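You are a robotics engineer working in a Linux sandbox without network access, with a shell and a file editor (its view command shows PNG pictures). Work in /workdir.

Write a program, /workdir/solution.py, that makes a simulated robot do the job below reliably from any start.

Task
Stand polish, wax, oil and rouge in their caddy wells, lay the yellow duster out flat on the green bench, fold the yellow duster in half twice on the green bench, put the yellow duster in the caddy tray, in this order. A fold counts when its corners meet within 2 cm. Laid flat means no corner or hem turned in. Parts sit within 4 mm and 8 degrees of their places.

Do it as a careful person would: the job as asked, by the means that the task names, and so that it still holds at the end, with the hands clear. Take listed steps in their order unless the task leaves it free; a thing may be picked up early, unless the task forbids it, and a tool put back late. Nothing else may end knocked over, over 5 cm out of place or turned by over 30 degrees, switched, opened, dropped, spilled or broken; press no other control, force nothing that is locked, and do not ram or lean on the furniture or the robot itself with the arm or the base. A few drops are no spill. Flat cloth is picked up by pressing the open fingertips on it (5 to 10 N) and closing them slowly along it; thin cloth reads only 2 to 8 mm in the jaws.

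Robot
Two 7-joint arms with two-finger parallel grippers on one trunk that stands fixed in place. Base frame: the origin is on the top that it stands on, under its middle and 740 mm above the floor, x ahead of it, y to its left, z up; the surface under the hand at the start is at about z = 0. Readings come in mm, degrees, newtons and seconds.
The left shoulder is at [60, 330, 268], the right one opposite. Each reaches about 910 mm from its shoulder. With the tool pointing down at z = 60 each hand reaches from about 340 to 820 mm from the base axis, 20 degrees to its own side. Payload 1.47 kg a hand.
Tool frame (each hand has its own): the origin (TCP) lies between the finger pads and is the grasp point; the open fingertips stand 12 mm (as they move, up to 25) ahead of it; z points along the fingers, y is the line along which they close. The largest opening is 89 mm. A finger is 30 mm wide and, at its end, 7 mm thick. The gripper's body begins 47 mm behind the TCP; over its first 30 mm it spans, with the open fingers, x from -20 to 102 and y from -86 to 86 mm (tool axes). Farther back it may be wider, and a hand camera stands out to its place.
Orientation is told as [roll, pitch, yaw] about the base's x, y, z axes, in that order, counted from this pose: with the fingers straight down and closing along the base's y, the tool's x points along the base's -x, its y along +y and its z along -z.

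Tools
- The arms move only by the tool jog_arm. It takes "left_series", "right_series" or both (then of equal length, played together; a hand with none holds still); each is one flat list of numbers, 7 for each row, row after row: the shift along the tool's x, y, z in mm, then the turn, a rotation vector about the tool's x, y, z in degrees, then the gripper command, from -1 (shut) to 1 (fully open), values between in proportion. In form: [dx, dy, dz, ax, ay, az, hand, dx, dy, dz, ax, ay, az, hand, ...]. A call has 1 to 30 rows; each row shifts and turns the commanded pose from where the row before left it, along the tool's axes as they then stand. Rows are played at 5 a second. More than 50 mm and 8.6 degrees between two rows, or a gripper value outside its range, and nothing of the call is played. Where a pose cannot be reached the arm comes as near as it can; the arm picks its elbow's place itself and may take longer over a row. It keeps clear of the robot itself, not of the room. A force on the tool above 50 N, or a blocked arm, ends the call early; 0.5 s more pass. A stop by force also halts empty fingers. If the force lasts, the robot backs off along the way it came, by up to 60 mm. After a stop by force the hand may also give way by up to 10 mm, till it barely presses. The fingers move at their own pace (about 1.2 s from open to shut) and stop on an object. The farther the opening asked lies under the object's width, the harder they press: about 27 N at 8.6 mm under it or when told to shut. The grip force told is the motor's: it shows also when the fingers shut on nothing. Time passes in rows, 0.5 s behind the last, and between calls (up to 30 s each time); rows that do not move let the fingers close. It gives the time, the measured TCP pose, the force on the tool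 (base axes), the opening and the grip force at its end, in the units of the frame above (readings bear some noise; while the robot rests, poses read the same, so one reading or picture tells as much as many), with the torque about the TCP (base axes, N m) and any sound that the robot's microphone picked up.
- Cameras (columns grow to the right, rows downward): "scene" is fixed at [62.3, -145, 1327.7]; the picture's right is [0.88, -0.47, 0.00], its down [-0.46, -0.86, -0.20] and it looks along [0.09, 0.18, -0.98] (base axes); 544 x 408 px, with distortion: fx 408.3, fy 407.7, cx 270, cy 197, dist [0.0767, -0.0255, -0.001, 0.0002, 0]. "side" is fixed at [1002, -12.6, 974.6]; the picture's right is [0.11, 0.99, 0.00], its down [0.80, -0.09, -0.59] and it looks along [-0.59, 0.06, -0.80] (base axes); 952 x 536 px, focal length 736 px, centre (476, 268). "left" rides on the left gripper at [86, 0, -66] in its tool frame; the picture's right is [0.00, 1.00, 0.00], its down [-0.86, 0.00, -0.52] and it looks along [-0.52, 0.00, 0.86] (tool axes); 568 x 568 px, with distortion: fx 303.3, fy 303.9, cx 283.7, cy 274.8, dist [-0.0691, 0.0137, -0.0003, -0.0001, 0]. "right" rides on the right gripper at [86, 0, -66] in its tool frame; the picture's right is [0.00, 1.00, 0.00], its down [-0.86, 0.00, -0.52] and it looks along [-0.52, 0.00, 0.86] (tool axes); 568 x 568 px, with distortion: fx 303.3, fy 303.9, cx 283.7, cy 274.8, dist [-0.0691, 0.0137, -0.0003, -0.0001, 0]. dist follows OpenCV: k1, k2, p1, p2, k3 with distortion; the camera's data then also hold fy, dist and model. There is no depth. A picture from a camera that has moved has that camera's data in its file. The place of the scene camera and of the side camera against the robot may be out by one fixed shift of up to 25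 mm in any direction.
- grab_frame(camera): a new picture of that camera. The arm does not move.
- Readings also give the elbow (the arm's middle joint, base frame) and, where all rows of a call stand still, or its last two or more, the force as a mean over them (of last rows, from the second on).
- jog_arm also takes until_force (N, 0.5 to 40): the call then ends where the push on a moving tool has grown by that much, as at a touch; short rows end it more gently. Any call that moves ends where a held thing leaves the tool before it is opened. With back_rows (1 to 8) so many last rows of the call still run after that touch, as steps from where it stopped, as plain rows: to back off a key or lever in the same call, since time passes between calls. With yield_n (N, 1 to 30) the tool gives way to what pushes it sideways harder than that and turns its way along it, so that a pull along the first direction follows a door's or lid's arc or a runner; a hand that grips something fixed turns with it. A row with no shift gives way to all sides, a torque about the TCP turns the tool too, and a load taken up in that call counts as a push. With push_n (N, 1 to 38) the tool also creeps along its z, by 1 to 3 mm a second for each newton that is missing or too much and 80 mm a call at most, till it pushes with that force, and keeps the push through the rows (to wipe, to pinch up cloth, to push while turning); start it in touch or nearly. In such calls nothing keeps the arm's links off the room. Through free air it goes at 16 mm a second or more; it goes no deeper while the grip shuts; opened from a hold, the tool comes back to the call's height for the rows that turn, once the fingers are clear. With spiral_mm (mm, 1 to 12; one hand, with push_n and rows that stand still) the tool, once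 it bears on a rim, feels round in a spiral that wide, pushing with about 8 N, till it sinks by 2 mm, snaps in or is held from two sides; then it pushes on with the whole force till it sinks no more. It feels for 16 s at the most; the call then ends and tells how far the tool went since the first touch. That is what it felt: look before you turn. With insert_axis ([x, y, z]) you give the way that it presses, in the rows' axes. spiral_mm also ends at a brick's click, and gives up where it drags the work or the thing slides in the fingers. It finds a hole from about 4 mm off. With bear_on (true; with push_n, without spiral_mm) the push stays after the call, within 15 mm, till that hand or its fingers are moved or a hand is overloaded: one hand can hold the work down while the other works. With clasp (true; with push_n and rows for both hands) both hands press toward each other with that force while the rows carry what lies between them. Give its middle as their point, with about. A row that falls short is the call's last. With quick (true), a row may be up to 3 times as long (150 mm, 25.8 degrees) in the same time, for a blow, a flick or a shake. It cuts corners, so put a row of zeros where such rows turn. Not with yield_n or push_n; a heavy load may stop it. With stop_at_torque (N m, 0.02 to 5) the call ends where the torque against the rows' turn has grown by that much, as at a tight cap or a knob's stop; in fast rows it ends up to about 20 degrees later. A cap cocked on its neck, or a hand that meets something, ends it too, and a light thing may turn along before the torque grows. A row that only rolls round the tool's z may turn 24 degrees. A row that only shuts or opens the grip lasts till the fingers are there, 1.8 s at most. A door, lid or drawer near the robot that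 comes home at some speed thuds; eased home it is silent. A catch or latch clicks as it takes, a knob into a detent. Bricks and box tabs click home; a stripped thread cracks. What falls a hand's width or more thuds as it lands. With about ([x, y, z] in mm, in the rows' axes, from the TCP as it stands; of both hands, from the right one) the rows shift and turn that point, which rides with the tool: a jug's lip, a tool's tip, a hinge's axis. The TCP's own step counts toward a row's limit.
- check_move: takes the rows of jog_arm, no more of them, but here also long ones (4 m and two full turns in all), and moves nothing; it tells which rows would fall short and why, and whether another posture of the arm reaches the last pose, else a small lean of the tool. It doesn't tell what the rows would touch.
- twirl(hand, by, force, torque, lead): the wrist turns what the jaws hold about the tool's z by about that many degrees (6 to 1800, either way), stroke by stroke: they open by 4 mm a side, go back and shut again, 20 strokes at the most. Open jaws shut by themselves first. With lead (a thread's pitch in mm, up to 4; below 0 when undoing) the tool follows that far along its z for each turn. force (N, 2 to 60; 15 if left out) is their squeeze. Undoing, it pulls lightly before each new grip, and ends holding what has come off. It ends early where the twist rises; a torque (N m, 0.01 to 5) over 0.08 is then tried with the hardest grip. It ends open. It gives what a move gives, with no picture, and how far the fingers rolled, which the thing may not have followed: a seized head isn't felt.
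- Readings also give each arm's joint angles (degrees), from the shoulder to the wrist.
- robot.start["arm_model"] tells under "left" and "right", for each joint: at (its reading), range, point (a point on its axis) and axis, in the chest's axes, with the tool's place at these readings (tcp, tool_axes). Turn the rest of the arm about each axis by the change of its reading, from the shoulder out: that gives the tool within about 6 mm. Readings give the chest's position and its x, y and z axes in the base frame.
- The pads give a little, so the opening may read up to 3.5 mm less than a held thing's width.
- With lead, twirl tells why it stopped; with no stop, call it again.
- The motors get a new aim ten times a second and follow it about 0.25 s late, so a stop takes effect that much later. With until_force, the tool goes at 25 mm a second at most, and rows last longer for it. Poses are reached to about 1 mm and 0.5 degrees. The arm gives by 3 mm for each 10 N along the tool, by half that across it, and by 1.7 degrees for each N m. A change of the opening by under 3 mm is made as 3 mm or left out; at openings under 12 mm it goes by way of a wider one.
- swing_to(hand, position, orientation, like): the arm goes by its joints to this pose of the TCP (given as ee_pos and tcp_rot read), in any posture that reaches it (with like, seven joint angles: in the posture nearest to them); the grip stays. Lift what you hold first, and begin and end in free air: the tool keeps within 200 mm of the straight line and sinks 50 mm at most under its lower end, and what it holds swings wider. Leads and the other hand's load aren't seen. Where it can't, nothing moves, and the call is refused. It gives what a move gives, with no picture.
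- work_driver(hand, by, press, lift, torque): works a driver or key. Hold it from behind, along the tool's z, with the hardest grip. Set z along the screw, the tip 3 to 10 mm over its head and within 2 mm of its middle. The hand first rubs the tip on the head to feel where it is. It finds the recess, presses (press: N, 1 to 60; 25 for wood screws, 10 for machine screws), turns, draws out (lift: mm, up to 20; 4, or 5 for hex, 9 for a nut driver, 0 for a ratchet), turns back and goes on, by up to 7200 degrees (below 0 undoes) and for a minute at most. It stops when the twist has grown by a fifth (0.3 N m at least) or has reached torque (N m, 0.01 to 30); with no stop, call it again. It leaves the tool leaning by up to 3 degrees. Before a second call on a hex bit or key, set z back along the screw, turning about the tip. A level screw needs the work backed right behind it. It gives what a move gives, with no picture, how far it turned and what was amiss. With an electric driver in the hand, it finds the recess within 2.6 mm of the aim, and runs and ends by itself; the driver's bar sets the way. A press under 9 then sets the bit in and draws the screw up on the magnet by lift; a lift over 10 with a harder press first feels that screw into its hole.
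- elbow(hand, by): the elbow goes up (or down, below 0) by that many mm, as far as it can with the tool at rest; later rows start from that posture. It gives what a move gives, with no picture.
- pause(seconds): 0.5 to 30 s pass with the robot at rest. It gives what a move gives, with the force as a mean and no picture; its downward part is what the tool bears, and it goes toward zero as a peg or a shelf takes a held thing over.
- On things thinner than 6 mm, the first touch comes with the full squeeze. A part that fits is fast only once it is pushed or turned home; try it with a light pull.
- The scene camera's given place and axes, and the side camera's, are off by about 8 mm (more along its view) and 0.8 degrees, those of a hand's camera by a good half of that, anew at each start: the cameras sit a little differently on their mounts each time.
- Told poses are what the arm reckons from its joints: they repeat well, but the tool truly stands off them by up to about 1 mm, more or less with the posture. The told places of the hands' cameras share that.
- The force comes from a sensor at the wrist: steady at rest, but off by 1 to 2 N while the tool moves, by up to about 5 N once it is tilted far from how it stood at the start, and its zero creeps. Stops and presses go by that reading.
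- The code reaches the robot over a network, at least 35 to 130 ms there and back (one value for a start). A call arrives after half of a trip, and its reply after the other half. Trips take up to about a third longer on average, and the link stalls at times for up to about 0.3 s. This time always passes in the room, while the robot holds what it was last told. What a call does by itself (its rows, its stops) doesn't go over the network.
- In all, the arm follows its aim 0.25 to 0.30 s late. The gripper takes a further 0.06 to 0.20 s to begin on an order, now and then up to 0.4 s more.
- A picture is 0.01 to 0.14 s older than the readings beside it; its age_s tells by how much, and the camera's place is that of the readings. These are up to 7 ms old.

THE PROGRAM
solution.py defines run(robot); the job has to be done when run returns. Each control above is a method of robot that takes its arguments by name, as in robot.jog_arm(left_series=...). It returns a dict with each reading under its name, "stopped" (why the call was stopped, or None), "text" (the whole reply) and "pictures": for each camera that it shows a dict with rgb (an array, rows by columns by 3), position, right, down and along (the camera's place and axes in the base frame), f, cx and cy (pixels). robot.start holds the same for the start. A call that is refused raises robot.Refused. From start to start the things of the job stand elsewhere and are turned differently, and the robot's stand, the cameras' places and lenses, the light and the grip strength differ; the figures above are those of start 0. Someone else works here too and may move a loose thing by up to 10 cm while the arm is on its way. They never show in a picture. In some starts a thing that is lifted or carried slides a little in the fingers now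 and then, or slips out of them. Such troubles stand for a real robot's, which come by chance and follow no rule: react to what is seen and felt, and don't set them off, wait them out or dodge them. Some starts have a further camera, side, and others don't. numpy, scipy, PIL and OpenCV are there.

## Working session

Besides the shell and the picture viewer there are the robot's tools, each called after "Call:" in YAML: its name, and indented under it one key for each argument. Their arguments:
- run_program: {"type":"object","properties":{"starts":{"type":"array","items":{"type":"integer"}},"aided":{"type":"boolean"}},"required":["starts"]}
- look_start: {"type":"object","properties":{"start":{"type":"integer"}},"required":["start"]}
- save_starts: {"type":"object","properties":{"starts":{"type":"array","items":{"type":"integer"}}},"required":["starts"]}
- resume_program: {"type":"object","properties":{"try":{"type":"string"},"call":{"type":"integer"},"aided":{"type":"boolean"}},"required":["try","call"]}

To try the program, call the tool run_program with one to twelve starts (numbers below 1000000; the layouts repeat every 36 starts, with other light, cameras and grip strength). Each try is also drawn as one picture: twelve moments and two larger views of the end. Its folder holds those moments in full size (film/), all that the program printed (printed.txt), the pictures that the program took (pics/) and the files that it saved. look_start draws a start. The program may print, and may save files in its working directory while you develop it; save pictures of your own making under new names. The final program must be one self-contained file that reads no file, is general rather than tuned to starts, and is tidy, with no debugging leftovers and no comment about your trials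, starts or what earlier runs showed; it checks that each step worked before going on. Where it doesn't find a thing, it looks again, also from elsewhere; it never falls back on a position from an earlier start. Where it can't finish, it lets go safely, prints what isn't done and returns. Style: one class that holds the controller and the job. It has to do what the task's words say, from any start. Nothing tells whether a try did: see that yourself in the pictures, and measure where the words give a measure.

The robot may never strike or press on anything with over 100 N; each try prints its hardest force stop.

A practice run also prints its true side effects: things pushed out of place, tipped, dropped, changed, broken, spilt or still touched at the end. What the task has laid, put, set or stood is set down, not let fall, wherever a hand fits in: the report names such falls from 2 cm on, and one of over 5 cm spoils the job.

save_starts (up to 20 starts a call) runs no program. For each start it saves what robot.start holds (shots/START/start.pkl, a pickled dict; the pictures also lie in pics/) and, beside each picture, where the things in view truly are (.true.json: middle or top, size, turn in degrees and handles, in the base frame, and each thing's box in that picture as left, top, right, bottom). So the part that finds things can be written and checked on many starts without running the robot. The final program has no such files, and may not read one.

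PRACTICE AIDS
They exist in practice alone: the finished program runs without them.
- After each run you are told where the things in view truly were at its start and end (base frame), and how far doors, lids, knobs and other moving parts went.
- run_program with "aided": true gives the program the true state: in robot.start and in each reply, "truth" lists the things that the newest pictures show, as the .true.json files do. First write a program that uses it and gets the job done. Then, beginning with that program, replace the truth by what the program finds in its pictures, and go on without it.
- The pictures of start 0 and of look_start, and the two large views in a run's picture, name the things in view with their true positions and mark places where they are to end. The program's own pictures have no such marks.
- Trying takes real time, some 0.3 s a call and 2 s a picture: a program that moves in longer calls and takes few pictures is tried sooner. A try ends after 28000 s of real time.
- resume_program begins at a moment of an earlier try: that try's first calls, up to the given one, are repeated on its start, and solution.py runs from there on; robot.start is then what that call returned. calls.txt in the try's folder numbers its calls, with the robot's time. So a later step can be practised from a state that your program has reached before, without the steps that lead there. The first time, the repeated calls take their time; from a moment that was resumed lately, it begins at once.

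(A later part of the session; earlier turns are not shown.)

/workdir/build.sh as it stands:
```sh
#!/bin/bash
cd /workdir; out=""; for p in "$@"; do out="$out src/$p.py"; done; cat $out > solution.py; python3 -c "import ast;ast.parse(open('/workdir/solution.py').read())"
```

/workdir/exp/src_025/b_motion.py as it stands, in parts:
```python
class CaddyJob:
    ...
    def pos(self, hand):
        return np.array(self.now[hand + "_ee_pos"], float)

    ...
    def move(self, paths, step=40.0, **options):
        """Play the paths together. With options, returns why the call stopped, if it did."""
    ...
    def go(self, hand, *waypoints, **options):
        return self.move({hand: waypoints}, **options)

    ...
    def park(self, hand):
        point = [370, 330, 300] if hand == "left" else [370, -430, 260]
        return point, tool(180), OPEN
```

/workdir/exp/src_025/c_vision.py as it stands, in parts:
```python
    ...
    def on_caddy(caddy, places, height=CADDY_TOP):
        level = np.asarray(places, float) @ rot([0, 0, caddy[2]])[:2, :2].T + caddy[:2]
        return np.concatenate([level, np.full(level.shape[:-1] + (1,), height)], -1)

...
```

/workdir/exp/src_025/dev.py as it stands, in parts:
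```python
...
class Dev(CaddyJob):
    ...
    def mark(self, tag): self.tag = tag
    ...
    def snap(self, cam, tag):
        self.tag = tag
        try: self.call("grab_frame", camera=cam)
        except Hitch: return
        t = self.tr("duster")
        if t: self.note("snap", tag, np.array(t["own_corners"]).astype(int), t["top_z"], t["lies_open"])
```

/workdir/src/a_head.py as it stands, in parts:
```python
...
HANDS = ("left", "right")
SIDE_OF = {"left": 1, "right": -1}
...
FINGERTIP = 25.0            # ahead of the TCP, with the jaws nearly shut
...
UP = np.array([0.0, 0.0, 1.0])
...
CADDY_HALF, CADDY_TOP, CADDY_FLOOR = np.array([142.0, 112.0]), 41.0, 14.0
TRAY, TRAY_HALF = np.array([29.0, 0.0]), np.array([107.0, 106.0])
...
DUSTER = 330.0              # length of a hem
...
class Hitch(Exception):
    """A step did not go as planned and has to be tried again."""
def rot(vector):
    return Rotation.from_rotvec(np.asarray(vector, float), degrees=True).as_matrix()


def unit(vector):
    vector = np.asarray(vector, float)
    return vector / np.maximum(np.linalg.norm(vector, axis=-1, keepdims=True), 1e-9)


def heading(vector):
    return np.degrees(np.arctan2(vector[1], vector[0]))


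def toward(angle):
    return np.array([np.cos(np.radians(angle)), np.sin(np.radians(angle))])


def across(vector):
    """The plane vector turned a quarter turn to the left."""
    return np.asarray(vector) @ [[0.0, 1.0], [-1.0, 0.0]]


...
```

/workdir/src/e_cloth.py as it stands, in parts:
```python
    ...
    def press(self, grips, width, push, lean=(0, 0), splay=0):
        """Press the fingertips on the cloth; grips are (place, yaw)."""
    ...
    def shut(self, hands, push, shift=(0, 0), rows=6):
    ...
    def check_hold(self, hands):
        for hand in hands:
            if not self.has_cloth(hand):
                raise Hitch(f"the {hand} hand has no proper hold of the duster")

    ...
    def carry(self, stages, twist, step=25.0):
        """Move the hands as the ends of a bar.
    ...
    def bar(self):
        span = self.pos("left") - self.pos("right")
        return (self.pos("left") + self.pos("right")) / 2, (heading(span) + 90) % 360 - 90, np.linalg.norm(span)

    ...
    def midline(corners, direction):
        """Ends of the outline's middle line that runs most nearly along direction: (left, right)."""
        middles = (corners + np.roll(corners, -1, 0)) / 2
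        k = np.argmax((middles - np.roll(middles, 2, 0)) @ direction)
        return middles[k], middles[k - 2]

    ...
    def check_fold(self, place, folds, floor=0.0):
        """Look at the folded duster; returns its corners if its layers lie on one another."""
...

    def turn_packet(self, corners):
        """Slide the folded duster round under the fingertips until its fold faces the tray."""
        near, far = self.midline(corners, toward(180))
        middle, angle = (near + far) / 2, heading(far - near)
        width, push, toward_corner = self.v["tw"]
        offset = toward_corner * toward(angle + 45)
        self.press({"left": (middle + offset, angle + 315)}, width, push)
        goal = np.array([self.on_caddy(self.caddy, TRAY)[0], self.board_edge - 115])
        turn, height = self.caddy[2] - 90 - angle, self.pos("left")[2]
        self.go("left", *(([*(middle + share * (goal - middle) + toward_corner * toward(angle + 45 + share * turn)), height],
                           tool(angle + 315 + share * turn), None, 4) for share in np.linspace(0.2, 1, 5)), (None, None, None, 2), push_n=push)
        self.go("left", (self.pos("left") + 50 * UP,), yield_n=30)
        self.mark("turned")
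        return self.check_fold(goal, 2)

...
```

```bash
cd /workdir; cat src/d_parts.py src/dev.py src/xb.py src/xr.py src/x8.py src/xs.py | cut -c1-220
```

```text
    # ---------------------------------------------------------------- handling the parts

    def leaning(self, point, axes):
        """The left hand's pose, leant as far as is needed to keep the elbow off the wall and the wrist in reach."""
        point = np.asarray(point, float)
        degree = rot(np.cross(UP, unit((point - SHOULDER["left"]) * [1, 1, 0])))
        for _ in range(40):
            if self.elbow_lean("left", point, axes) > ELBOW_LEAN:
                axes = degree @ axes
            elif self.arm_shape("left", point, axes)[2] > REACH[1] - 8:
                axes = degree.T @ axes
        return point, axes

    def look_from(self, eye, target, yaw):
        point, axes = self.viewpoint(eye, target, yaw)
        self.move({"left": [(self.off_wall("left", point, axes), axes, OPEN)], "right": [self.park("right")]})
        self.straighten("left")
        return self.picture()

    def survey(self, wide=False):
        """Pictures of the bench from three sides, or more; finds the caddy in them."""
        self.mark("survey")
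        stands = [([400, -60, 420], [380, 180, 30], 90), ([560, 230, 410], [370, 190, 30], 180), ([400, 420, 420], [390, 200, 30], 270)]
        if wide:
            stands += [([380, 260, 520], [380, 400, 30], 90), ([380, 120, 480], [380, -60, 30], 270), ([350, 150, 480], [420, 120, 30], 30)]
        views = [self.look_from(*stand) for stand in stands]
        for guess in (self.caddy, *map(self.find_caddy, views)):
            if guess is None:
                continue
            caddy, mount, share = self.fit_caddy(views, guess, calibrate=self.caddy is None)
            self.note("caddy", caddy, mount, 100 * share)
            if share > 0.5:
                if self.caddy is None:
                    near = self.look_from(self.on_caddy(caddy, [20, 0], 250), self.on_caddy(caddy, [-80, 0]), 200)
                    self.mount = mount
                    caddy, self.mount, _ = self.fit_caddy([*views, near], caddy, calibrate=True, reaches=(6, 4, 3, 2, 2))
                    self.note("calibrated", caddy, self.mount)
                self.caddy = caddy
                return views
        if not wide:
            return self.survey(True)
        raise Hitch("the caddy is nowhere to be seen")

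    def find_parts(self, wanted):
        """Poses of the parts, looking from more sides unless the wanted ones show at once."""
        for wide in (False, True):
            views = self.survey(wide)
            poses = {name: self.find_part(views, name) for name in PARTS}
            if all(poses[name] is not None for name in wanted):
                break
        return {name: pose for name, pose in poses.items() if pose is not None}

    def in_well(self, name, pose):
        if pose is None:
            return False
        middle = pose[0] + 35 * pose[1][:, 2] - self.on_caddy(self.caddy, WELLS[name], CADDY_FLOOR + 35)
        return np.linalg.norm(middle[:2]) < 8 and abs(middle[2]) < 11 and abs(pose[1][2, 2]) > 0.95

    def obstacles(self, poses):
        """Points on these parts, on the caddy and on the foot of the left arm."""
        pillar = [[*(SHOULDER["left"][:2] + radius * toward(angle)), height]
                  for angle in range(-120, 121, 10) for radius, height in ((68, 10), (55, 50), (55, 90), (55, 130))]
        return np.concatenate([self.on_caddy(self.caddy, self.caddy_edges()[0]), pillar,
                               *(self.surface(name, pose) for name, pose in poses.items())])

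    @staticmethod
    def clearance(point, axes, opening, obstacles):
        """The least gap between the points and the hand, on its way in along its z."""
        x, y, z = ((obstacles - point) @ axes).T
        y = np.abs(y) - opening / 2
        finger = np.max([np.abs(x) - 15, -y, y - 9 - 0.7 * np.maximum(-z, 0), z - FINGERTIP], 0)
        body = np.max([x - 102, -x - np.where(z < -77, 45, 20), y + opening / 2 - 86, z + 47], 0)
        return np.minimum(finger, body).min()

    def grasp(self, name, pose, spin, pitch):
        """Tool pose and width for a grip, spun about the part's axis and pitched away from it."""
        part, (foot, frame) = PARTS[name], pose
        axes = frame @ rot([0, 0, spin]) @ rot([0, pitch, 0]) @ DOWN
        width = 36 if name == "rouge" and spin % 180 else part["width"]
        point = foot + frame[:, 2] * np.interp(abs(pitch), (0, 45), (part["grip"], max(0.53 * part["profile"][-1][0], 32)))
        lowest = (point + (FINGERTIP + 2) * axes[:, 2])[2] - 13 * abs(axes[2, 0]) - (width / 2 + 20) * abs(axes[2, 1])
        back = max(self.surface(name, pose)[:, 2].min() + 2 - lowest, 0) / max(-axes[2, 2], 0.1)
        return point - back * axes[:, 2], axes, width, back

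    def plan_grasp(self, name, poses):
        """Spin and pitch of the best grip: along the part if it can be, else so that it can be stood up."""
        pose, plans = poses[name], []
        others = self.obstacles({other: at for other, at in poses.items() if other != name})
        if pose[1][2, 2] > 0.75:
            choices = [(spin, pitch) for spin in range(0, 360, 90 if name == "rouge" else 10) for pitch in (0, 20, 35, 50)]
        else:
            level = np.degrees(np.arctan2(pose[1][2, 1], pose[1][2, 0]))
            level = 90 * round(level / 90) if name == "rouge" else level
            choices = [(level + (pitch < 0) * 180, pitch) for pitch in (55, 65, 72, 90, 105, 120, -60, -75, -90, -105, -120)]
        for spin, pitch in choices:
            point, axes, width, back = self.grasp(name, pose, spin, pitch)
            roll = abs(self.roll_at("left", point, axes))
            if roll > 168 or back > 24 or not self.can_reach("left", point, axes):
                continue
            gap = min(self.clearance(point, axes, width + 15, others), 3 + self.clearance(point, axes, 200, self.surface(name, pose)),
                      point[2] - 47 * axes[2, 2] + min(102 * axes[2, 0], -20 * axes[2, 0]) - 9)
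            regrips = 0 if pitch == 0 and width == PARTS[name]["width"] else 1 if 0 <= pitch < 80 else 2
            tilt = np.linalg.norm(self.split(axes)[0])
            cost = 30 * regrips + 8 * max(6 - gap, 0) - min(gap, 20) + 0.02 * roll + 0.3 * max(roll - 130, 0) + 0.1 * tilt + self.rng.uniform(0, 2)
            plans.append((cost, spin, pitch, gap))
        self.note("plans", name, sorted(plans)[:2])
        if not plans or min(plans)[3] < self.rng.uniform(-3, 1):
            if pose[1][2, 2] < 0.75:
                self.nudge(name, pose, others)
            raise Hitch(f"there was no room to grip the {name}")
        return min(plans)[1:3]

    def nudge(self, name, pose, others):
        """Draw a lying part away from what hems it in, with the fingertips astride its top."""
        body, tree = self.surface(name, pose), cKDTree(others[:, :2])
        way = max(toward(np.arange(0, 360, 30)).T, key=lambda way: sum(tree.query(body[:, :2] + far * way)[0].min() for far in (6, 14, 24)))
        point, width = np.r_[(pose[0] + 35 * pose[1][:, 2])[:2], body[:, 2].max() + FINGERTIP], max(PARTS[name]["width"] - 18, 4)
        axes = min((tool(heading(pose[1][:, 2]) + turn) for turn in (0, 180)), key=lambda axes: abs(self.roll_at("left", point, axes)))
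        self.note("nudge", name, point, way)
        self.go("left", (*self.leaning([*point[:2], 240], axes), width), self.leaning(point + 12 * UP, axes))
        self.go("left", (self.pos("left") - 36 * UP,), step=3, until_force=3)
        self.go("left", (self.pos("left") + [*(28 * way), 0],), (None, None, None, 2), step=4, push_n=4)
        self.go("left", (self.pos("left") + 15 * UP,), step=4, yield_n=30)

    def take(self, name, poses):
        """Grip the part; returns how it lies in the hand: its foot in the tool's frame and the pitch."""
        spin, pitch = self.plan_grasp(name, poses)
        point, axes, width, _ = self.grasp(name, poses[name], spin, pitch)
        hover = point - 75 * axes[:, 2]
        self.go("left", (*self.leaning([*hover[:2], 240], axes), OPEN))
        self.straighten("left")
        self.go("left", self.leaning(hover, axes))
        self.mark(name + "_hover")
        view = self.picture()
        tilt = 0.1 if poses[name][1][2, 2] > 0.999 else 3
        pose = self.fit_part([view], name, poses[name], (10, 10, 1.5, tilt, tilt, 10), (16, 10, 6, 4, 3))
        share = self.match([view], name, pose, 3)
        self.note("hover", name, pose[0], 100 * pose[1][:, 2], 100 * share)
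        if share < 0.4 or np.linalg.norm(pose[0] - poses[name][0]) > 14:
            raise Hitch(f"the {name} is no longer where it was")
        point, axes, width, _ = self.grasp(name, pose, spin, pitch)
        sweep = np.array([[[x, side * y, FINGERTIP] for x in range(-18, 19, 4)] for y in width / 2 + np.arange(4, 23, 3) for side in (1, -1)])
        colours = self.sample(view["image"], self.project(view, point + sweep @ axes.T))
        self.note("cloth under fingers", int(np.sum((self.yellowness(colours) > 0.5) & (colours[..., 1] > 65))))
        if np.sum((self.yellowness(colours) > 0.5) & (colours[..., 1] > 65)) > 2 and self.tug_duster(point[:2], poses):
            raise Hitch(f"the duster lay against the {name}")
        self.go("left", (None, None, width + 15, 2), self.leaning(point - 45 * axes[:, 2], axes), step=20)
        if self.go("left", (point, axes), step=5, until_force=6):
            raise Hitch(f"the hand met something on its way to the {name}")
        self.go("left", (None, None, width - 8, 4), (None, None, None, 2))
        self.note("gripped", name, self.opening("left"), self.pos("left"), self.force("left"))
        if not -5 < self.opening("left") - width < 3:
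            raise Hitch(f"the {name} is not square in the jaws")
        return (pose[0] - self.pos("left")) @ self.ori("left") * [1, 0, 1], pitch, width

    def tug_duster(self, place, poses):
        """Pull the duster a little away from this place; False if there is nowhere to take hold of it."""
        self.mark("tug")
        view = self.look_from([max(place[0], 380), place[1] - 20, 420], [*(place - [0, 50]), 0], 180)
        ring = self.outline(view, 8)
        if ring is None or np.linalg.norm(ring - place, axis=1).min() > 60:
            return False
        obstacles = self.obstacles(poses)
        inner = ring + 18 * across(unit(np.roll(ring, -5, 0) - np.roll(ring, 5, 0)))
        for grip in sorted(inner[::6], key=lambda grip: np.linalg.norm(grip - place)):
            point = np.array([*grip, FINGERTIP])
            for yaw in (90, 135, 180, 225):
                if self.can_reach("left", point, tool(yaw)) and self.clearance(point, tool(yaw), BITE, obstacles) > 12:
                    end = np.clip(grip + 110 * unit(unit(grip - place) - [0, 1]), [250, -250], [500, np.inf])
                    self.pinch({"left": (grip, yaw)}, BITE)
                    self.go("left", ([*end, 60],), (None, None, BITE + 10, 3), ([*end, 180],), step=20)
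                    return True
        return False

    def check_part(self, view, name, hold):
        """How the part lies in the hand by now."""
        foot, pitch, width = hold
        if abs(self.opening("left") - width) > 5.5:
            raise Hitch(f"the {name} has left the hand")
        point, axes = self.pos("left"), self.ori("left")
        spin = 0 if width == PARTS[name]["width"] else 90
        start = point + axes @ foot, axes @ DOWN @ rot([0, -pitch, 0]) @ rot([0, 0, spin])
        pose = self.fit_part([view], name, start, (4, 0.7, 8, 0.7, 8, 0.7), (24, 14, 8, 5, 4), axes)
        share, top = self.match([view], name, pose, 4), pose[1][:, 2] @ axes
        seen = (pose[0] - point) @ axes * [1, 0, 1], np.degrees(np.arctan2(top[0], -top[2])), width
        self.note("in hand", name, "was", hold, "seen", seen, 100 * share)
        if share < 0.4:
            return hold
        slid = np.linalg.norm(seen[0] - foot) > 3 or abs(seen[1] - pitch) > 3
        return seen if slid else ((foot + seen[0]) / 2, pitch, width)

    def lift_over(self, name, poses, place, axes):
        """Take what the hand holds to this place, no higher than the way asks for."""
        point, now = self.pos("left"), self.ori("left")
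        points = self.obstacles({other: at for other, at in poses.items() if other != name})
        way = np.linspace(point[:2], place, 40)
        aside = np.linalg.norm(points[:, None, :2] - way, axis=2).min(1)
        reach = np.linalg.norm(self.surface(name, poses[name])[:, :2] - point[:2], axis=1).max()
        hang = point[2] - self.surface(name, poses[name])[:, 2].min()
        tops = points[:, 2] + np.where(aside < reach + 15, hang, np.where(aside < 70, FINGERTIP + 8, 0))
        height = max(CADDY_TOP + hang, tops[aside < 135].max(initial=0), point[2]) + 16
        self.go("left", (point + 14 * UP,), self.leaning([*point[:2], height], now), self.leaning([*place, height], axes), step=25)
        self.straighten("left")

    def release(self, width):
        """Open the jaws and draw the hand off what it has set down."""
        point, axes = self.pos("left"), self.ori("left")
        clear = point - 50 * axes[:, 2]
        self.go("left", (None, None, min(width + 16, OPEN), 4), self.leaning(clear, axes), self.leaning(clear + 45 * UP, axes), step=20)
        yaw = self.split(axes)[1]
        self.go("left", (*self.leaning([max(clear[0], 340), clear[1], 260], tool(yaw)), OPEN))

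    def seat(self, name, poses, hold):
        """Stand the part in its well."""
        self.lift_over(name, poses, self.on_caddy(self.caddy, WELLS[name] + [80, 0])[:2], tool(270 + self.caddy[2]))

        def over_well(height):
            axes = tool(270 + self.caddy[2]) @ rot([0, hold[1], 0])
            return self.on_caddy(self.caddy, WELLS[name], height) - axes @ hold[0], axes

        point, axes = over_well(CADDY_TOP + 17)
        self.go("left", ([*self.pos("left")[:2], point[2]], axes), (point, axes), (None, None, None, 2), step=25)
        self.mark(name + "_held")
        view = self.picture()
        hold = self.check_part(view, name, hold)
        caddy, _, share = self.fit_caddy([view], self.caddy, reaches=(18, 10, 6, 4, 4), turn=0.3)
        self.note("well", self.on_caddy(caddy, WELLS[name]), "was", self.on_caddy(self.caddy, WELLS[name]), 100 * share)
        if share < 0.35:
            raise Hitch("the caddy is no longer where it was")
        self.caddy = caddy
        self.go("left", over_well(CADDY_TOP + 7), step=10)
        self.go("left", over_well(CADDY_FLOOR - 8), step=4, until_force=4)

        def depth():
            return CADDY_TOP - (self.pos("left") + self.ori("left") @ hold[0])[2]

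        self.note("down", name, depth(), self.force("left"))
        for spiral in (4, 7):
            if depth() < 20:
                self.go("left", (None, None, None, 3), push_n=8, spiral_mm=spiral)
                self.note("spiral", name, depth(), self.force("left"))
        if depth() < 12:
            raise Hitch(f"the {name} does not go into its well")
        self.release(hold[2])

    def set_in_tray(self, name, poses, hold):
        """Stand the part in the tray, or lay it there so that the next grip can stand it up."""
        def stance():
            pitch = hold[1]
            axes = tool(self.caddy[2] + (90 if standing or pitch > 0 else 270)) @ rot([0, pitch - (0 if standing else 90 * np.sign(pitch)), 0])
            bottom = self.surface(name, (axes @ hold[0], axes @ DOWN @ rot([0, -pitch, 0]) @ rot([0, 0, spin])))[:, 2].min()
            return np.array([*place, CADDY_FLOOR - bottom]), axes

        standing, spin = -15 < hold[1] < 80, 0 if hold[2] == PARTS[name]["width"] else 90
        others = self.obstacles({other: at for other, at in poses.items() if other != name})
        places = self.on_caddy(self.caddy, TRAY + np.outer([10, 45, -20], [1, 0]) + [0, -45 if standing else 35])[:, :2]
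        place = max(places, key=lambda place: min(np.linalg.norm(others[:, :2] - place, axis=1).min(), 55))
        point, axes = stance()
        turn = self.split(axes)[1] - self.split(self.ori("left"))[1]
        self.lift_over(name, poses, place, rot([0, 0, turn]) @ self.ori("left"))
        self.go("left", (point + 45 * UP, axes), (None, None, None, 2), step=20)
        self.mark(name + "_tray")
        hold = self.check_part(self.picture(), name, hold)
        point, axes = stance()
        self.go("left", (point + 14 * UP, axes), step=15)
        self.go("left", (point - 14 * UP,), step=3, until_force=3)
        self.note("tray", name, self.pos("left") - point, self.force("left"))
        self.release(hold[2])

    def back_off(self):
        """Put down in the tray whatever part the left hand has, and raise the hand."""
        width = self.opening("left")
        if width > self.grip["left"] + 3 and self.pos("left")[2] > 85:
            place = self.on_caddy(self.caddy, TRAY)[:2]
            height = max(self.pos("left")[2], 125)
            self.go("left", self.leaning([*self.pos("left")[:2], height], self.ori("left")), ([*place, height],), step=25)
            self.go("left", ([*place, CADDY_FLOOR + FINGERTIP],), step=4, until_force=3)
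        self.release(width if width > self.grip["left"] + 3 else self.grip["left"] - 16)

    def fill_wells(self):
        """Stand the parts in their wells, in order; returns those that are not there in the end."""
        tries = dict.fromkeys(PARTS, 0)
        while True:
            hopeful = [name for name in PARTS if tries[name] < 12]
            poses = self.poses = self.find_parts(hopeful)
            missing = [name for name in PARTS if not self.in_well(name, poses.get(name))]
            name = next((name for name in missing if name in hopeful), None)
            if name is None:
                return missing
            tries[name] += 1
            if name not in poses:
                tries[name] += 4
                continue
            try:
                hold = self.take(name, poses)
                if hold[1] == 0 and hold[2] == PARTS[name]["width"]:
                    self.seat(name, poses, hold)
                else:
                    self.set_in_tray(name, poses, hold)
            except Hitch as hitch:
                self.note("HITCH", hitch)
                self.persist(self.back_off)



import time, pickle, json
class Dev(CaddyJob):
    def __init__(self, robot):
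        super().__init__(robot); self.n = 0; self.t0 = time.time(); self.tag = ""
        for h in HANDS:
            o = self.opening(h); self.grip[h] = OPEN if o > 80 else 0 if o < 15 else o
    def call(self, name, **kw):
        r = super().call(name, **kw); self.n += 1
        if name == "grab_frame":
            cam = kw["camera"]; d = dict(r["pictures"][cam])
            d.update(tag=self.tag, cam=cam, truth=r.get("truth"), n=self.n, mount=self.mount, caddy=self.caddy, spot=self.spot, now={k: v for k, v in self.now.items() if k.startswith(("left", "right"))})
            d["rgb"] = cv2.imencode(".png", d["rgb"][..., ::-1])[1].tobytes()
            pickle.dump(d, open("p%03d_%s_%s.pkl" % (self.n, cam, self.tag), "wb"))
        elif name != "check_move":
            print(self.n, r["t"], name, r["stopped"], *[(self.now[h + "_ee_pos"], self.now[h + "_joint angles"], self.now[h + "_elbow"], self.now[h + "_opening"], self.now[h + "_wrist_force"]) for h in HANDS], file=open(
            for h in HANDS:
                if r[h + "_elbow"][0] < -100: self.note("ELBOW", h, r[h + "_elbow"], self.pos(h))
        return r
    def note(self, *a):
        f = lambda x: np.round(x, 1).tolist() if isinstance(x, (np.ndarray, float, np.floating)) else [f(y) for y in x] if isinstance(x, (list, tuple)) else {k: f(v) for k, v in x.items()} if isinstance(x, dict) else x
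        print("[%d %.0fs %.0fr]" % (self.n, self.now["t"], time.time() - self.t0), *[f(x) for x in a], file=open("log.txt", "a"))
    def mark(self, tag): self.tag = tag
    def tr(self, name):
        for t in self.now.get("truth") or []:
            if name in t["name"]: return t
    def snap(self, cam, tag):
        self.tag = tag
        try: self.call("grab_frame", camera=cam)
        except Hitch: return
        t = self.tr("duster")
        if t: self.note("snap", tag, np.array(t["own_corners"]).astype(int), t["top_z"], t["lies_open"])
FULL = dict(polish='brass polish bottle', wax='wax tin', oil='small oil bottle', rouge='red rouge bar')
class TimeUp(Exception): pass
class X(Dev):
    limit = 2100
    def mark(self, tag):
        self.tag = tag
        if tag == "look" and time.time() - self.t0 > self.limit: raise TimeUp
    def picture(self):
        v = Dev.picture(self); key = self.tag.split("_")[0]
        if key in FULL:
            t = self.tr(FULL[key])
            if t: self.note("PART", self.tag, t["centre"], t["yaw"], t["tilt"])
        elif key not in ("survey", "obl") and self.tr("duster"):
            t = self.tr("duster"); c = np.array(t["own_corners"])
            self.note("TRUE", self.tag, c.astype(int), t["top_z"], 100 * t["lies_open"], "max", np.linalg.norm(c - c[:, None], axis=2).max())
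        return v
    def check_fold(self, place, folds, floor=0.0):
        tag = self.tag
        if folds == 2:
            self.tag = "obl_" + tag
            try: self.look_from([place[0] - 40, place[1] + 190 * (-1 if floor else 1), 230], [*place, floor], 90 if floor else 270)
            except Hitch as e: self.note("obl", e)
            self.tag = tag
        try: return Dev.check_fold(self, place, folds, floor)
        except Hitch as e:
            t = self.tr("duster"); c = np.array(t["own_corners"]) if t else None
            if folds == 2 and not floor and t and np.linalg.norm(c - c[:, None], axis=2).max() < 45 and hasattr(self, "last"):
                self.note("HITCH", "ignored", e); return self.last
            raise
    def quadrangle(self, ring):
        r = Dev.quadrangle(ring); self.last = r[0]; return r
def run(robot):
    import os
    j = X(robot); j.rng = rng = np.random.default_rng(int.from_bytes(os.urandom(4), "little"))
    key = min(STATES, key=lambda k: abs(k[3] - robot.start["t"]) + np.abs(np.subtract(k[:3], robot.start["left_joint angles"][:3])).sum())
    tag, mount, caddy, spot, _ = STATES[key]
    j.mount, j.caddy, j.spot = map(np.array, (mount, caddy, spot)); j.brink, j.board_edge = j.spot + [179, 200]; j.splay = 0
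    j.v = dict(f2=(60, 12, 6), tw=(80, 6, 40), st=(60, 10, 2), dr=(25, 70, 25), stop=0)
    try:
        q = open("/workdir/exp/queue.txt").read().splitlines(); j.v.update(eval("dict(%s)" % q[0])); open("/workdir/exp/queue.txt", "w").write("\n".join(q[1:]))
    except Exception as e: j.note("no queue", e)
    j.note("VARIANT", j.v)
    view = j.develop(dict(robot.start["pictures"]["left"], opening=88))
    corners = j.quadrangle(j.outline(view, 4 if tag == "fold1" else 8))[0]
    try:
        corners = j.fold_again(corners) if tag == "fold1" else corners
        if not j.v["stop"]: j.stow(corners); j.note("STOWED")
    except Hitch as e: j.note("CYCLE HITCH", e)
def run(robot):
    j = X(robot); j.rng = rng = np.random.default_rng(int(robot.start["pictures"]["left"]["rgb"].sum()))
    pick = lambda *a: a[rng.integers(len(a))]
    try: j.note("MISSING", j.persist(j.fill_wells))
    except Hitch as e: j.note("FAILED", e)
    j.measure_bench()
    try:
        while True:
            j.v = dict(f2=pick((50, 19, 16), (46, 24, 16), (50, 19, 4), (50, 10, 16)), st=pick((66, 7, 2), (66, 7, 4), (60, 10, 2)))
            j.note("VARIANT", j.v); j.rounds = 30
            try:
                ring = j.spread()
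                j.note("FLAT")
                j.stow(j.fold_again(j.fold_once(j.quadrangle(ring)[0])))
                j.note("STOWED")
            except Hitch as e:
                j.note("CYCLE HITCH", e)
                try: j.persist(j.let_go)
                except Hitch as e: j.note("FAILED", e); break
    except TimeUp: pass
STATES = {(58.3, -2.4, -3.3, 546): ('fold1', [-4.64, 4.22, 5.01, -0.04, 0.07, 0.44], [399.9, 350.7, -0.0], [418.0, -81.0], [568.0, -81.0, 7.0]), (69.3, -2.6, -13.9, 722): ('fold1', [4.4, 1.64, -1.05, -0.2, -0.06, 0.36], 
```

```bash
cd /workdir; cat src/c_vision.py; cat dev/mkres.py dev/pk.py dev/seq.py
```

```text
    # ---------------------------------------------------------------- pictures

    def picture(self):
        view = self.call("grab_frame", camera="left")["pictures"]["left"]
        return self.develop(dict(view, opening=self.opening("left")))

    def develop(self, view):
        image = cv2.GaussianBlur(view["rgb"].astype(np.float32), (0, 0), 0.7)
        if self.balance is None:
            upper = image[:FINGER_ROW].reshape(-1, 3)
            bench = upper[(upper[:, 1] > 1.12 * upper[:, 0]) & (upper[:, 1] > 0.97 * upper[:, 2])]
            self.balance = (BENCH_COLOUR / np.median(bench, 0)).astype(np.float32)
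        image *= self.balance
        return dict(view, image=image, **{f"paint {k}": share for k, share in enumerate(self.paints(image[:FINGER_ROW]))})

    def camera(self, view, mount=None):
        mount = self.mount if mount is None else mount
        axes = np.column_stack([view["right"], view["down"], view["along"]])
        return view["position"] + axes @ mount[:3], axes @ rot(mount[3:])

    def project(self, view, points, mount=None):
        eye, axes = self.camera(view, mount)
        local = (points - eye) @ axes
        x, y = (np.clip(local[..., k] / np.maximum(local[..., 2], 1), -1.6, 1.6) for k in (0, 1))
        k1, k2, p1, p2, k3 = view.get("dist", [0] * 5)
        r = x * x + y * y
        gain = 1 + r * (k1 + r * (k2 + r * k3))
        column = view["f"] * (x * gain + 2 * p1 * x * y + p2 * (r + 2 * x * x)) + view["cx"]
        row = view.get("fy", view["f"]) * (y * gain + p1 * (r + 2 * y * y) + 2 * p2 * x * y) + view["cy"]
        return np.stack([column, row], -1)

    @staticmethod
    def sample(image, pixels):
        pixels = pixels.astype(np.float32)
        return cv2.remap(image, pixels[..., 0], pixels[..., 1], cv2.INTER_LINEAR)

    @staticmethod
    def in_sight(view, pixels):
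        """Which pixels lie in the picture and off the fingers."""
        rows, columns = view["image"].shape[:2]
        between = (np.abs(pixels[:, 0] - view["cx"]) < 1.4 * view["opening"] + 25) & (pixels[:, 1] < rows - 45)
        return np.all(pixels > 5, 1) & (pixels[:, 0] < columns - 6) & ((pixels[:, 1] < FINGER_ROW) | between)

    def colours_at(self, view, places, height, layer="image"):
        points = np.concatenate([places, np.full(places.shape[:-1] + (1,), height)], -1)
        return self.sample(view[layer], self.project(view, points))

    def plan_view(self, view, xs, ys, height, layer="image"):
        """The picture laid onto a level plane; rows follow xs and columns ys."""
        return self.colours_at(view, np.stack(np.meshgrid(xs, ys, indexing="ij"), -1), height, layer)

    # ---------------------------------------------------------------- seeing the duster

    @staticmethod
    def yellowness(colours):
        red, green, blue = np.moveaxis(colours, -1, 0)
        return (np.minimum(red, 1.1 * green) - blue - 1.2 * np.maximum(red - 1.3 * green, 0)) / (colours.max(-1) + 12)

    def outline(self, view, height=1.5):
        """The duster's outline, anticlockwise in steps of 2 mm, or None."""
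        xs, ys = np.arange(*MAP_X), np.arange(*MAP_Y)
        yellow = self.yellowness(self.plan_view(view, xs, ys, height))
        if np.sum(yellow > 0.45) < 2000:
            return None
        level = np.median(yellow[yellow > 0.45])
        core = cv2.morphologyEx((yellow > 0.8 * level).astype(np.uint8), cv2.MORPH_OPEN, np.ones((5, 5), np.uint8))
        near = cv2.dilate(core, np.ones((21, 21), np.uint8)) > 0
        ground = np.median(np.r_[yellow[near & (core == 0)], 0])
        mask = (near & (yellow > (level + max(ground, 0.07)) / 2)).astype(np.uint8)
        mask = cv2.morphologyEx(mask, cv2.MORPH_OPEN, np.ones((3, 3), np.uint8))
        mask = cv2.morphologyEx(mask, cv2.MORPH_CLOSE, np.ones((5, 5), np.uint8))
        contours = cv2.findContours(mask, cv2.RETR_EXTERNAL, cv2.CHAIN_APPROX_NONE)[0]
        if not contours or max(map(cv2.contourArea, contours)) < 2000:
            return None
        ring = max(contours, key=cv2.contourArea)[:, 0, ::-1] + np.array([xs[0], ys[0]], float)
        if cv2.contourArea(ring.astype(np.float32), True) < 0:
            ring = ring[::-1]
        ring = np.mean([np.roll(ring, shift, 0) for shift in range(-2, 3)], 0)
        run = np.r_[0, np.cumsum(np.linalg.norm(np.roll(ring, -1, 0) - ring, axis=1))]
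        return np.column_stack([np.interp(np.arange(0, run[-1], 2.0), run[:-1], ring[:, k]) for k in (0, 1)])

    @staticmethod
    def bends(ring, span):
        """Inner angle at each point of the outline, between the points so many steps away."""
        ahead, behind = np.roll(ring, -span, 0) - ring, np.roll(ring, span, 0) - ring
        return np.degrees(np.arctan2(np.sum(across(ahead) * behind, 1), np.sum(ahead * behind, 1))) % 360

    def tips(self, view, ring):
        """Where the outline sticks out, each place with the odds that it is a corner lying free."""
        inward = across(unit(np.roll(ring, -2, 0) - np.roll(ring, 2, 0)))
        depths = np.array([-30.0, -7, 3, 8, 14, 20])[:, None]
        light = np.log(self.colours_at(view, ring[:, None] + inward[:, None] * depths, 1.5)[..., 1] + 1)
        near, far = self.bends(ring, 6), self.bends(ring, 16)
        bend, count, found = (near + far) / 2, len(ring), []
        for i in np.flatnonzero(bend < 150):
            if np.argmin(bend[np.arange(i - 10, i + 11) % count]) != 10:
                continue
            hems = light[np.r_[i - 22:i - 4, i + 5:i + 23] % count]
            shadow, ripple = np.clip(hems[:, 0] - hems[:, 1], 0, 0.4).mean(), hems[:, 2:].std()
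            doubt = 0.07 * abs(near[i] - 100) + 0.02 * abs(far[i] - 93) + 7 * (shadow + ripple) - 2.4
            edges = [unit(ring[(i + 22 * way) % count] - ring[(i + 3 * way) % count]) for way in (1, -1)]
            found.append(dict(index=i, place=ring[i], edges=edges, odds=1 / (1 + np.exp(doubt))))
        return found

    @staticmethod
    def quadrangle(ring):
        """The four corners, anticlockwise, at which the outline's sides meet, and how far it strays."""
        box = cv2.boxPoints(cv2.minAreaRect(ring.astype(np.float32))).astype(float)
        marks = np.sort([np.argmin(np.linalg.norm(ring - corner, axis=1)) for corner in box])
        sides = [np.roll(ring, -a, 0)[:(b - a) % len(ring)] for a, b in zip(marks, np.roll(marks, -1))]
        if min(map(len, sides)) < 40:
            return box, np.inf, np.inf
        corners, blunt = [], 0.0
        for before, after in zip(sides[-1:] + sides[:-1], sides):
            parts = before[-34:-6], after[6:34]
            normals = [np.linalg.svd(part - part.mean(0))[2][1] for part in parts]
            if abs(normals[0] @ normals[1]) > 0.7:
                return box, np.inf, np.inf
            corners.append(np.linalg.solve(normals, [n @ part.mean(0) for n, part in zip(normals, parts)]))
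            blunt = max(blunt, np.linalg.norm(ring - corners[-1], axis=1).min())
        corners = np.array(corners)
        wavy = max(np.abs((side - a) @ across(unit(b - a))).max()
                   for side, a, b in zip(sides, corners, np.roll(corners, -1, 0)))
        return corners, blunt, wavy

    # ---------------------------------------------------------------- seeing the caddy

    @staticmethod
    def caddy_edges():
        """Points on the edges of the caddy's top face, and the normals that point onto that face."""
        points, normals = [], []

        def frame(low, high, counts, sense):
            for axis in (0, 1):
                for level, way in ((low[axis], sense), (high[axis], -sense)):
                    for share in (np.arange(counts[axis]) + 0.5) / counts[axis]:
                        point = np.add(low, share * np.subtract(high, low))
                        point[axis] = level
                        points.append(point)
                        normals.append(way * np.eye(2)[axis])

        frame(-CADDY_HALF, CADDY_HALF, (24, 28), 1)
        frame(TRAY - TRAY_HALF, TRAY + TRAY_HALF, (24, 20), -1)
        frame(WELLS["rouge"] - [13, 19], WELLS["rouge"] + [13, 19], (5, 4), -1)
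        for name, radius, count in (("polish", 20, 28), ("wax", 25, 32), ("oil", 11, 16)):
            for angle in np.arange(count) * 360 / count:
                points.append(WELLS[name] + radius * toward(angle))
                normals.append(toward(angle))
        return np.array(points), np.array(normals)

    @staticmethod
    def on_caddy(caddy, places, height=CADDY_TOP):
        level = np.asarray(places, float) @ rot([0, 0, caddy[2]])[:2, :2].T + caddy[:2]
        return np.concatenate([level, np.full(level.shape[:-1] + (1,), height)], -1)

    def seek(self, view, pixels, normals, reach, contrast):
        """The edge on each normal, near where the whole figure fits best within reach.

        contrast rates the colours inside and outside of an edge.
        """
        steps = np.arange(-reach - 1, reach + 1.01, 0.5)
        colours = self.sample(view["image"], pixels[:, None] + steps[None, :, None] * normals[:, None])
        rating, steps = np.maximum(contrast(colours[:, 4:], colours[:, :-4]), 0), steps[2:-2]
        shifts = np.mgrid[-reach:reach + 1, -reach:reach + 1].reshape(2, -1)
        along = normals @ shifts[:, np.hypot(*shifts) <= reach]
        common = along[:, np.argmax(np.take_along_axis(rating, np.rint(2 * (along + reach)).astype(int), 1).sum(0))]
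        best = np.clip(np.argmax(rating * np.exp(-((steps - common[:, None]) / (2 + reach / 2)) ** 2), 1), 1, len(steps) - 2)
        before, peak, after = (rating[np.arange(len(best)), best + k] for k in (-1, 0, 1))
        offset = steps[best] + 0.25 * np.clip((before - after) / np.minimum(before - 2 * peak + after, -1e-6), -2, 2)
        return pixels + offset[:, None] * normals, peak

    @staticmethod
    def settle(misfit, values, weights, prior, spread, scale):
        """Robust Gauss-Newton steps on the values, held to the prior within the spread."""
        for _ in range(3):
            errors = misfit(values)
            slopes = np.column_stack([(misfit(values + 0.05 * e) - errors) / 0.05 for e in np.eye(len(values))])
            trust = weights / (1 + (errors / scale) ** 2) ** 2
            values = values - np.linalg.solve(slopes.T @ (trust[:, None] * slopes) + np.diag(spread ** -2.0),
                                              slopes.T @ (trust * errors) + (values - prior) / spread**2)
        return values, misfit(values)

    def fit_caddy(self, views, caddy, calibrate=False, reaches=(14, 8, 5, 3, 2, 2), turn=30):
        """The caddy's pose, the camera's mount, and the share of its walls' edges in sight that were found."""
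        points, normals = self.caddy_edges()
        values = np.r_[caddy, self.mount]
        prior = np.r_[caddy, np.zeros(6) if calibrate else self.mount]
        spread = np.r_[100, 100, turn, [8, 8, 8, 1.2, 1.2, 1.2] if calibrate else [1e-3] * 6]

        def pixels(view, values, shift=0.0):
            return self.project(view, self.on_caddy(values, points + shift), values[3:])

        def wood(inner, outer):
            warm = inner[..., 0] > 1.15 * inner[..., 2]
            return (inner - outer) @ [1, 0.3, -0.7] / (inner[..., 0].max(1, keepdims=True) + 20) * warm

        def misfit(values):
            return np.concatenate([np.sum((pixels(view, values)[seen] - at) * normal, 1) for view, seen, normal, at, _ in found])

        for reach in reaches:
            found = []
            for view in views:
                here = pixels(view, values)
                normal = across(unit(pixels(view, values, across(normals)) - here))
                normal *= np.sign(np.sum(normal * (pixels(view, values, normals) - here), 1))[:, None]
                seen = self.in_sight(view, here)
                if seen.sum() > 20:
                    found.append((view, seen, normal[seen], *self.seek(view, here[seen], normal[seen], reach, wood)))
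            if not found:
                return caddy, self.mount, 0.0
            weights = np.concatenate([ramp(rating, 0, 0.1) ** 2 for *_, rating in found])
            values, errors = self.settle(misfit, values, weights, prior, spread, reach / 2)
        rims = np.all(np.abs(points - [WELLS["oil"][0], 0]) < [27, CADDY_HALF[1] - 2], 1)
        walls = np.concatenate([~rims[seen] & (at[:, 1] < FINGER_ROW) for _, seen, _, at, _ in found])
        return values[:3], values[3:], np.sum(walls * weights * (np.abs(errors) < 0.4 * reaches[-1])) / max(walls.sum(), 15)

    def find_caddy(self, view):
        """The rough pose of the patch of wood that is most like the caddy in size, or None."""
        xs, ys = np.arange(120, 640, 2), np.arange(-100, 700, 2)
        red, green, blue = np.moveaxis(self.plan_view(view, xs, ys, CADDY_TOP - 8), -1, 0)
        wood = ((red > green) & (red < 1.35 * green) & (blue > 0.56 * green) & (blue < 0.82 * green)).astype(np.uint8)
        wood = cv2.morphologyEx(wood, cv2.MORPH_CLOSE, np.ones((5, 5), np.uint8))
        wood = cv2.morphologyEx(wood, cv2.MORPH_OPEN, np.ones((7, 7), np.uint8))
        for contour in cv2.findContours(wood, cv2.RETR_EXTERNAL, cv2.CHAIN_APPROX_NONE)[0]:
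            box = 2 * cv2.boxPoints(cv2.minAreaRect(contour))[:, ::-1] + [xs[0], ys[0]]
            sides = sorted((box[1] - box[0], box[2] - box[1]), key=np.linalg.norm, reverse=True)
            if np.abs(np.linalg.norm(sides, axis=1) - 2 * CADDY_HALF).max() < 45:
                return np.array([*box.mean(0), (heading(sides[0]) + 90) % 180 - 90])
        return None

# writes src/xr.py: resume driver with embedded states
import sys; sys.path.insert(0,'/workdir/dev')
from common import *
S={}
for f in sorted(glob.glob('/workdir/runs/02[5-9]_start*/p*_left_fold[12].pkl')+glob.glob('/workdir/runs/03*_start*/p*_left_fold[12].pkl')):
    d=pickle.load(open(f,'rb')); n=d['n']
    t=[l.split()[1] for l in open(os.path.dirname(f)+'/calls.txt') if l.split()[0]==str(n)]
    c=[x for x in d['truth'] or [] if 'duster' in x['name']]
    if not t or not c: continue
    S[tuple(np.round(d['now']['left_joint angles'],1).tolist()[:3])+(round(float(t[0])),)]=(d['tag'],np.round(d['mount'],2).tolist(),np.round(d['caddy'],1).tolist(),np.round(d['spot'],1).tolist(),np.mean(np.array(c[0]['own_corners']),0).round().tolist())
open('/workdir/src/xs.py','w').write('STATES = %r\n'%S)
print(len(S))
import sys
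sys.path.insert(0,'/workdir/dev')
from common import *
out,cols,sc=sys.argv[1],int(sys.argv[2]),float(sys.argv[3])
ims=[]
for p in sys.argv[4:]:
    for d in loads(p+'.pkl'):
        im=d['rgb'];f=d['file']
        if im.shape[1]==952: im=im[:,192:760]
        im=np.ascontiguousarray(im)
        cv2.putText(im,f.split('/')[3].replace('_start','s')+' '+os.path.basename(f)[1:-4],(5,25),0,0.8,(255,60,60),2); ims.append(im)
sheet(ims,cols,'/workdir/viz/'+out+'.png',sc); print(len(ims))
import sys,re,ast,glob,os
import numpy as np
run=sys.argv[1]; only=sys.argv[2:]
for f in sorted(glob.glob('/workdir/runs/%s_start*/log.txt'%run)):
    s=f.split('_start')[1].split('/')[0]
    if only and s not in only: continue
    o=[]; on=False
    for l in open(f):
        m=re.match(r'\[(\d+) (\d+)s (\d+)r\] (\S+) ?(.*)',l); n,k,r=m[1],m[4],m[5]
        if k=='bench': on=True; o.append('bench@%s/%sr'%(n,m[3]))
        if not on: continue
        if k=='TRUE':
            m=re.search(r'(\[\[.*\]\]) (\S+) (\S+) max (\S+)',r); c=np.array(ast.literal_eval(m[1])); t=r.split()[0]
            if t=='bench': continue
            if t=='fold1':
                d=sorted(np.linalg.norm(c[i]-c[j]) for i in range(4) for j in range(i)); o.append('|%s:F1(%d,%d)'%(n,d[0],d[1]))
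            elif t in('fold2','stowed'): o.append('|%s:%s(%d)'%(n,'F2' if t=='fold2' else 'ST',float(m[4])))
            else: o.append('|%s:%s%d'%(n,t[0],float(m[3]))+(str(c[:,2].tolist()).replace(' ','') if float(m[3])>96 else ''))
        elif k=='pinched': o.append('p'+'/'.join('%.0f'%x[3] for x in ast.literal_eval(r)))
        elif k=='pair':
            pl=ast.literal_eval(re.findall(r'\{[^}]*\}',r)[0]); sp=np.subtract(pl['left'],pl['right'])
            o.append((r[:4].upper() if r[0] in 'ln' else '')+'%s%d'%('n' if pl['left'][0]+pl['right'][0]<900 else 'f',np.degrees(np.arctan2(sp[1],sp[0])))+'w'+r.split('width ')[1].split('.')[0].split()[0])
        elif k=='stretched': o.append('s%d%s'%(float(r.split()[0]),'O' if 'True' in r else 'Cp' if 'press' in r else 'Cd' if 'drop' in r else ''))
        elif k=='draw': o.append('D')
        elif k=='VARIANT': o.append('\n  V'+''.join('%s%s'%(a[0],b) for a,b in ast.literal_eval(r).items()).replace(' ',''))
        elif k in('FINISH','FLAT','STOWED'): o.append(k)
        elif k in('HITCH','CYCLE','FAILED','AGAIN'): o.append('H('+re.sub(r'the (\w)\w+ hand has no proper.*',r'\1',r.replace('HITCH ',''))[:44]+')')
    t=' '.join(o); print('==',s,t[:int(os.environ.get('MAX',2300))])
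```

```bash
cd /workdir; cp src/e_cloth.py exp/e_cloth_031.py; python3 - <<'E'
s=open('src/e_cloth.py').read()
i=s.index("    def turn_packet")
s=s[:i]+'''    def slide_packet(self, place, shift):
        """Slide the folded duster under the fingertips."""
        self.move({"right": [self.park("right")]})
        self.press({"left": (place, 180)}, 80, 5)
        self.go("left", (self.pos("left") + [*shift, 0],), (None, None, None, 2), step=8, push_n=5)
        self.go("left", (self.pos("left") + 60 * UP,), yield_n=30)

    def stow(self, corners):
        """Take the folded duster by both ends of its fold and draw it in over the tray's far wall."""
        fold, tail = self.midline(corners, toward(180))
        inward, (width, push, lean, splay) = unit(tail - fold), self.v["st"]
        line, twist = across(inward), {"left": 180, "right": 180}
        half = np.linalg.norm(np.subtract(*self.midline(corners, line))) / 2
        self.press({hand: (fold + SIDE_OF[hand] * (half - 13) * line + inward * (width / 2 - 6), heading(line) + 180) for hand in HANDS},
                   width, push, lean * inward, splay)
        self.shut(HANDS, push, inward * (width - 8) / 2, 12)
        self.snap("left", "scooped")
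        (middle, angle, gap), turn, hang = self.bar(), 90 + self.caddy[2], DUSTER / 2 + 9 - width + FINGERTIP
        slant, end = self.v["dr"]

        def at(x, height):
            return self.on_caddy(self.caddy, TRAY + [x, -8], height)

        self.carry([([*(middle[:2] + 40 * inward), 130], angle, gap, 8), ([*(middle[:2] + 80 * inward), hang + 55], angle, gap, 15),
                    (at(130, hang + 55), turn, gap, 15), (at(130, hang + 14), turn, gap, 15), (at(130, hang + 14), turn, gap, 15, None, 3)], twist)
        self.snap("side", "hung")
        self.carry([(at(100, hang - 20), turn, gap, 15), (at(45, 70), turn, gap, slant), (at(end, 50), turn, gap, slant)], twist, step=15)
        self.check_hold(HANDS)
        self.snap("left", "laid")
        self.carry([(at(end - 8, 52), turn, gap, slant, 34, 4), (at(end - 8, 52), turn, gap, slant, None, 2),
                    (at(end - 22, 80), turn, gap, 0), (at(end - 22, 170), turn, gap, 0)], twist, step=15)
        self.snap("left", "freed")
        self.slide_packet(at(end + 25, 0)[:2], (at(0, 0) - at(end + 94 - width, 0))[:2] + [0, 6])
        self.mark("stowed")
        middle = self.on_caddy(self.caddy, TRAY)[:2]
        corners = self.check_fold(middle, 2, CADDY_FLOOR)
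        if np.any(np.abs((corners - middle) @ rot([0, 0, self.caddy[2]])[:2, :2]) > TRAY_HALF + 4):
            raise Hitch("the duster is not within the tray")
'''
open('src/e_cloth.py','w').write(s)
r=open('src/xr.py').read()
r=r.replace("tw=(80, 6, 40), st=(60, 10, 2), dr=(25, 70, 25)","st=(50, 9, 4, 26), dr=(13, 8)")
open('src/xr.py','w').write(r)
E
cat dev/dry7.py; cat exp/queue.txt; grep -n "stow\|fold2\|pinched\|lifted\|snap\|TRUE" runs/031_start3/log.txt | cut -c1-250
```

```text
from dry4 import *
for edge in (120,70):
    r=Dry(); j=J(r); j.note=j.mark=j.snap=lambda *a:None; j.v=dict(f2=(60, 12, 6), tw=(80, 6, 40), st=(60, 10, 2), dr=(25, 70, 25), stop=0)
    j.caddy=np.array([400,edge+231,0.]); j.brink=598; j.board_edge=edge; j.spot=np.array([584,edge-35])-165
    j.poses={n:(j.on_caddy(j.caddy,S['WELLS'][n],14),np.eye(3)) for n in S['PARTS']}
    j.picture=lambda:None
    def cf(place,folds,floor=0.):
        j.look_from([place[0] - 20, place[1] + 20 * (folds == 1), floor + (440, 320)[folds - 1]], [*place, floor], 180)
        return square(place,0,168,335 if folds==1 else 168)[0]
    j.check_fold=cf
    home=lambda: j.look_from([j.spot[0]-15,j.spot[1]+100,560],[j.spot[0]-15,j.spot[1],0],180)
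    for turn in (0,8,-8):
        P,ring=square(j.spot,turn)
        r.tag='hem %d'%turn; home(); print(j.by_hem(ring,52,['near']))
        P2,ring2=square(j.spot,turn,260,335); r.tag='hemn %d'%turn; home(); print(j.by_hem(ring2,52,['left']))
        for f2 in ((50,19,4),):
            j.v['f2']=f2
            r.tag='f1 %d'%turn; home(); c=j.fold_once(P); r.tag='f2'; c=j.fold_again(c); r.tag='stow'; j.stow(c)
    for k,v in r.warn.items(): print(k,len(v),v[0],max(v,key=lambda w:w[2]))
2:[11 590s 50r] TRUE turned [[519, -77, 1], [518, -75, 4], [508, -69, 1], [505, -77, 4]] 22.0 27.0 max 14.3
4:[16 600s 85r] pinched [['left', [433.1, 35.1, 27.9], [1.1, 2.0, 9.2], 3.6]]
5:[17 601s 91r] lifted [3.6]
6:[18 601s 93r] snap scooped [[521, -75, 1], [520, -69, 3], [510, -68, 1], [507, -77, 3]] 70.0 0.2
7:[20 603s 108r] snap drag [[513, -9, 1], [514, 0, 2], [500, -15, 1], [496, -22, 8]] 67.0 0.2
8:[22 608s 139r] snap laid [[520, 270, 15], [522, 279, 16], [497, 248, 15], [494, 247, 26]] 62.0 0.2
9:[27 619s 163r] TRUE stowed [[520, 270, 15], [522, 278, 16], [496, 248, 15], [493, 247, 26]] 53.0 26.0 max 43.6
```

```bash
cd /workdir; sed -i 's/tw=(80, 6, 40), st=(60, 10, 2), dr=(25, 70, 25)/st=(50, 9, 4, 26), dr=(13, 8)/' dev/dry7.py; ./build.sh a_head b_motion c_vision c2_parts d_parts e_cloth dev xb xs xr; cd dev; python3 dry7.py 2>&1 | tail -30
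```

```text
left
near
left
near
left
near
left
near
left
near
left
near
```

Call:
resume_program:
  try: "025_start3"
  call: 243
  aided: true

```text
start 3: the program ran to its end; ended at 614 s after 22 calls; force stops 0; side effects: none; picture: runs/032_start3/film.png
truly, at the start (base frame, mm): small oil bottle middle [512.0, 170.0, 53.0], turned 90.0 degrees; brass polish bottle middle [352.0, 49.0, 19.0], turned 4.0 degrees; wax tin middle [424.0, 106.0, 31.0], turned 97.0 degrees; red rouge bar middle [411.0, 173.0, 44.0], turned 69.0 degrees; yellow duster middle [410.0, -100.0, 23.0], its own corners [[452.0, -49.0, 1.0], [522.0, -132.0, 1.0], [368.0, -64.0, 40.0], [334.0, 2.0, 9.0]], 21% lying open; green bench top [200.0, 195.0, 0.0], turned -90.0 degrees; caddy tray top [429.0, 351.0, 14.0], turned 90.0 degrees; oak polishing caddy middle [400.0, 351.0, 25.0], turned 90.0 degrees; polishing board middle [400.0, 295.0, 5.0], turned 90.0 degrees
truly, at the end (base frame, mm): small oil bottle middle [292.0, 381.0, 58.0], turned -164.0 degrees; brass polish bottle middle [292.0, 265.0, 62.0], turned -180.0 degrees; wax tin middle [292.0, 329.0, 39.0], turned -126.0 degrees; red rouge bar middle [292.0, 435.0, 49.0], turned 90.0 degrees; yellow duster middle [472.0, 324.0, 29.0], its own corners [[579.0, 319.0, 1.0], [535.0, 407.0, 15.0], [503.0, 412.0, 15.0], [520.0, 253.0, 23.0]], 26% lying open; green bench top [200.0, 195.0, 0.0], turned -90.0 degrees; caddy tray top [429.0, 351.0, 14.0], turned 90.0 degrees; oak polishing caddy middle [400.0, 351.0, 25.0], turned 90.0 degrees; polishing board middle [400.0, 295.0, 5.0], turned 90.0 degrees
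```

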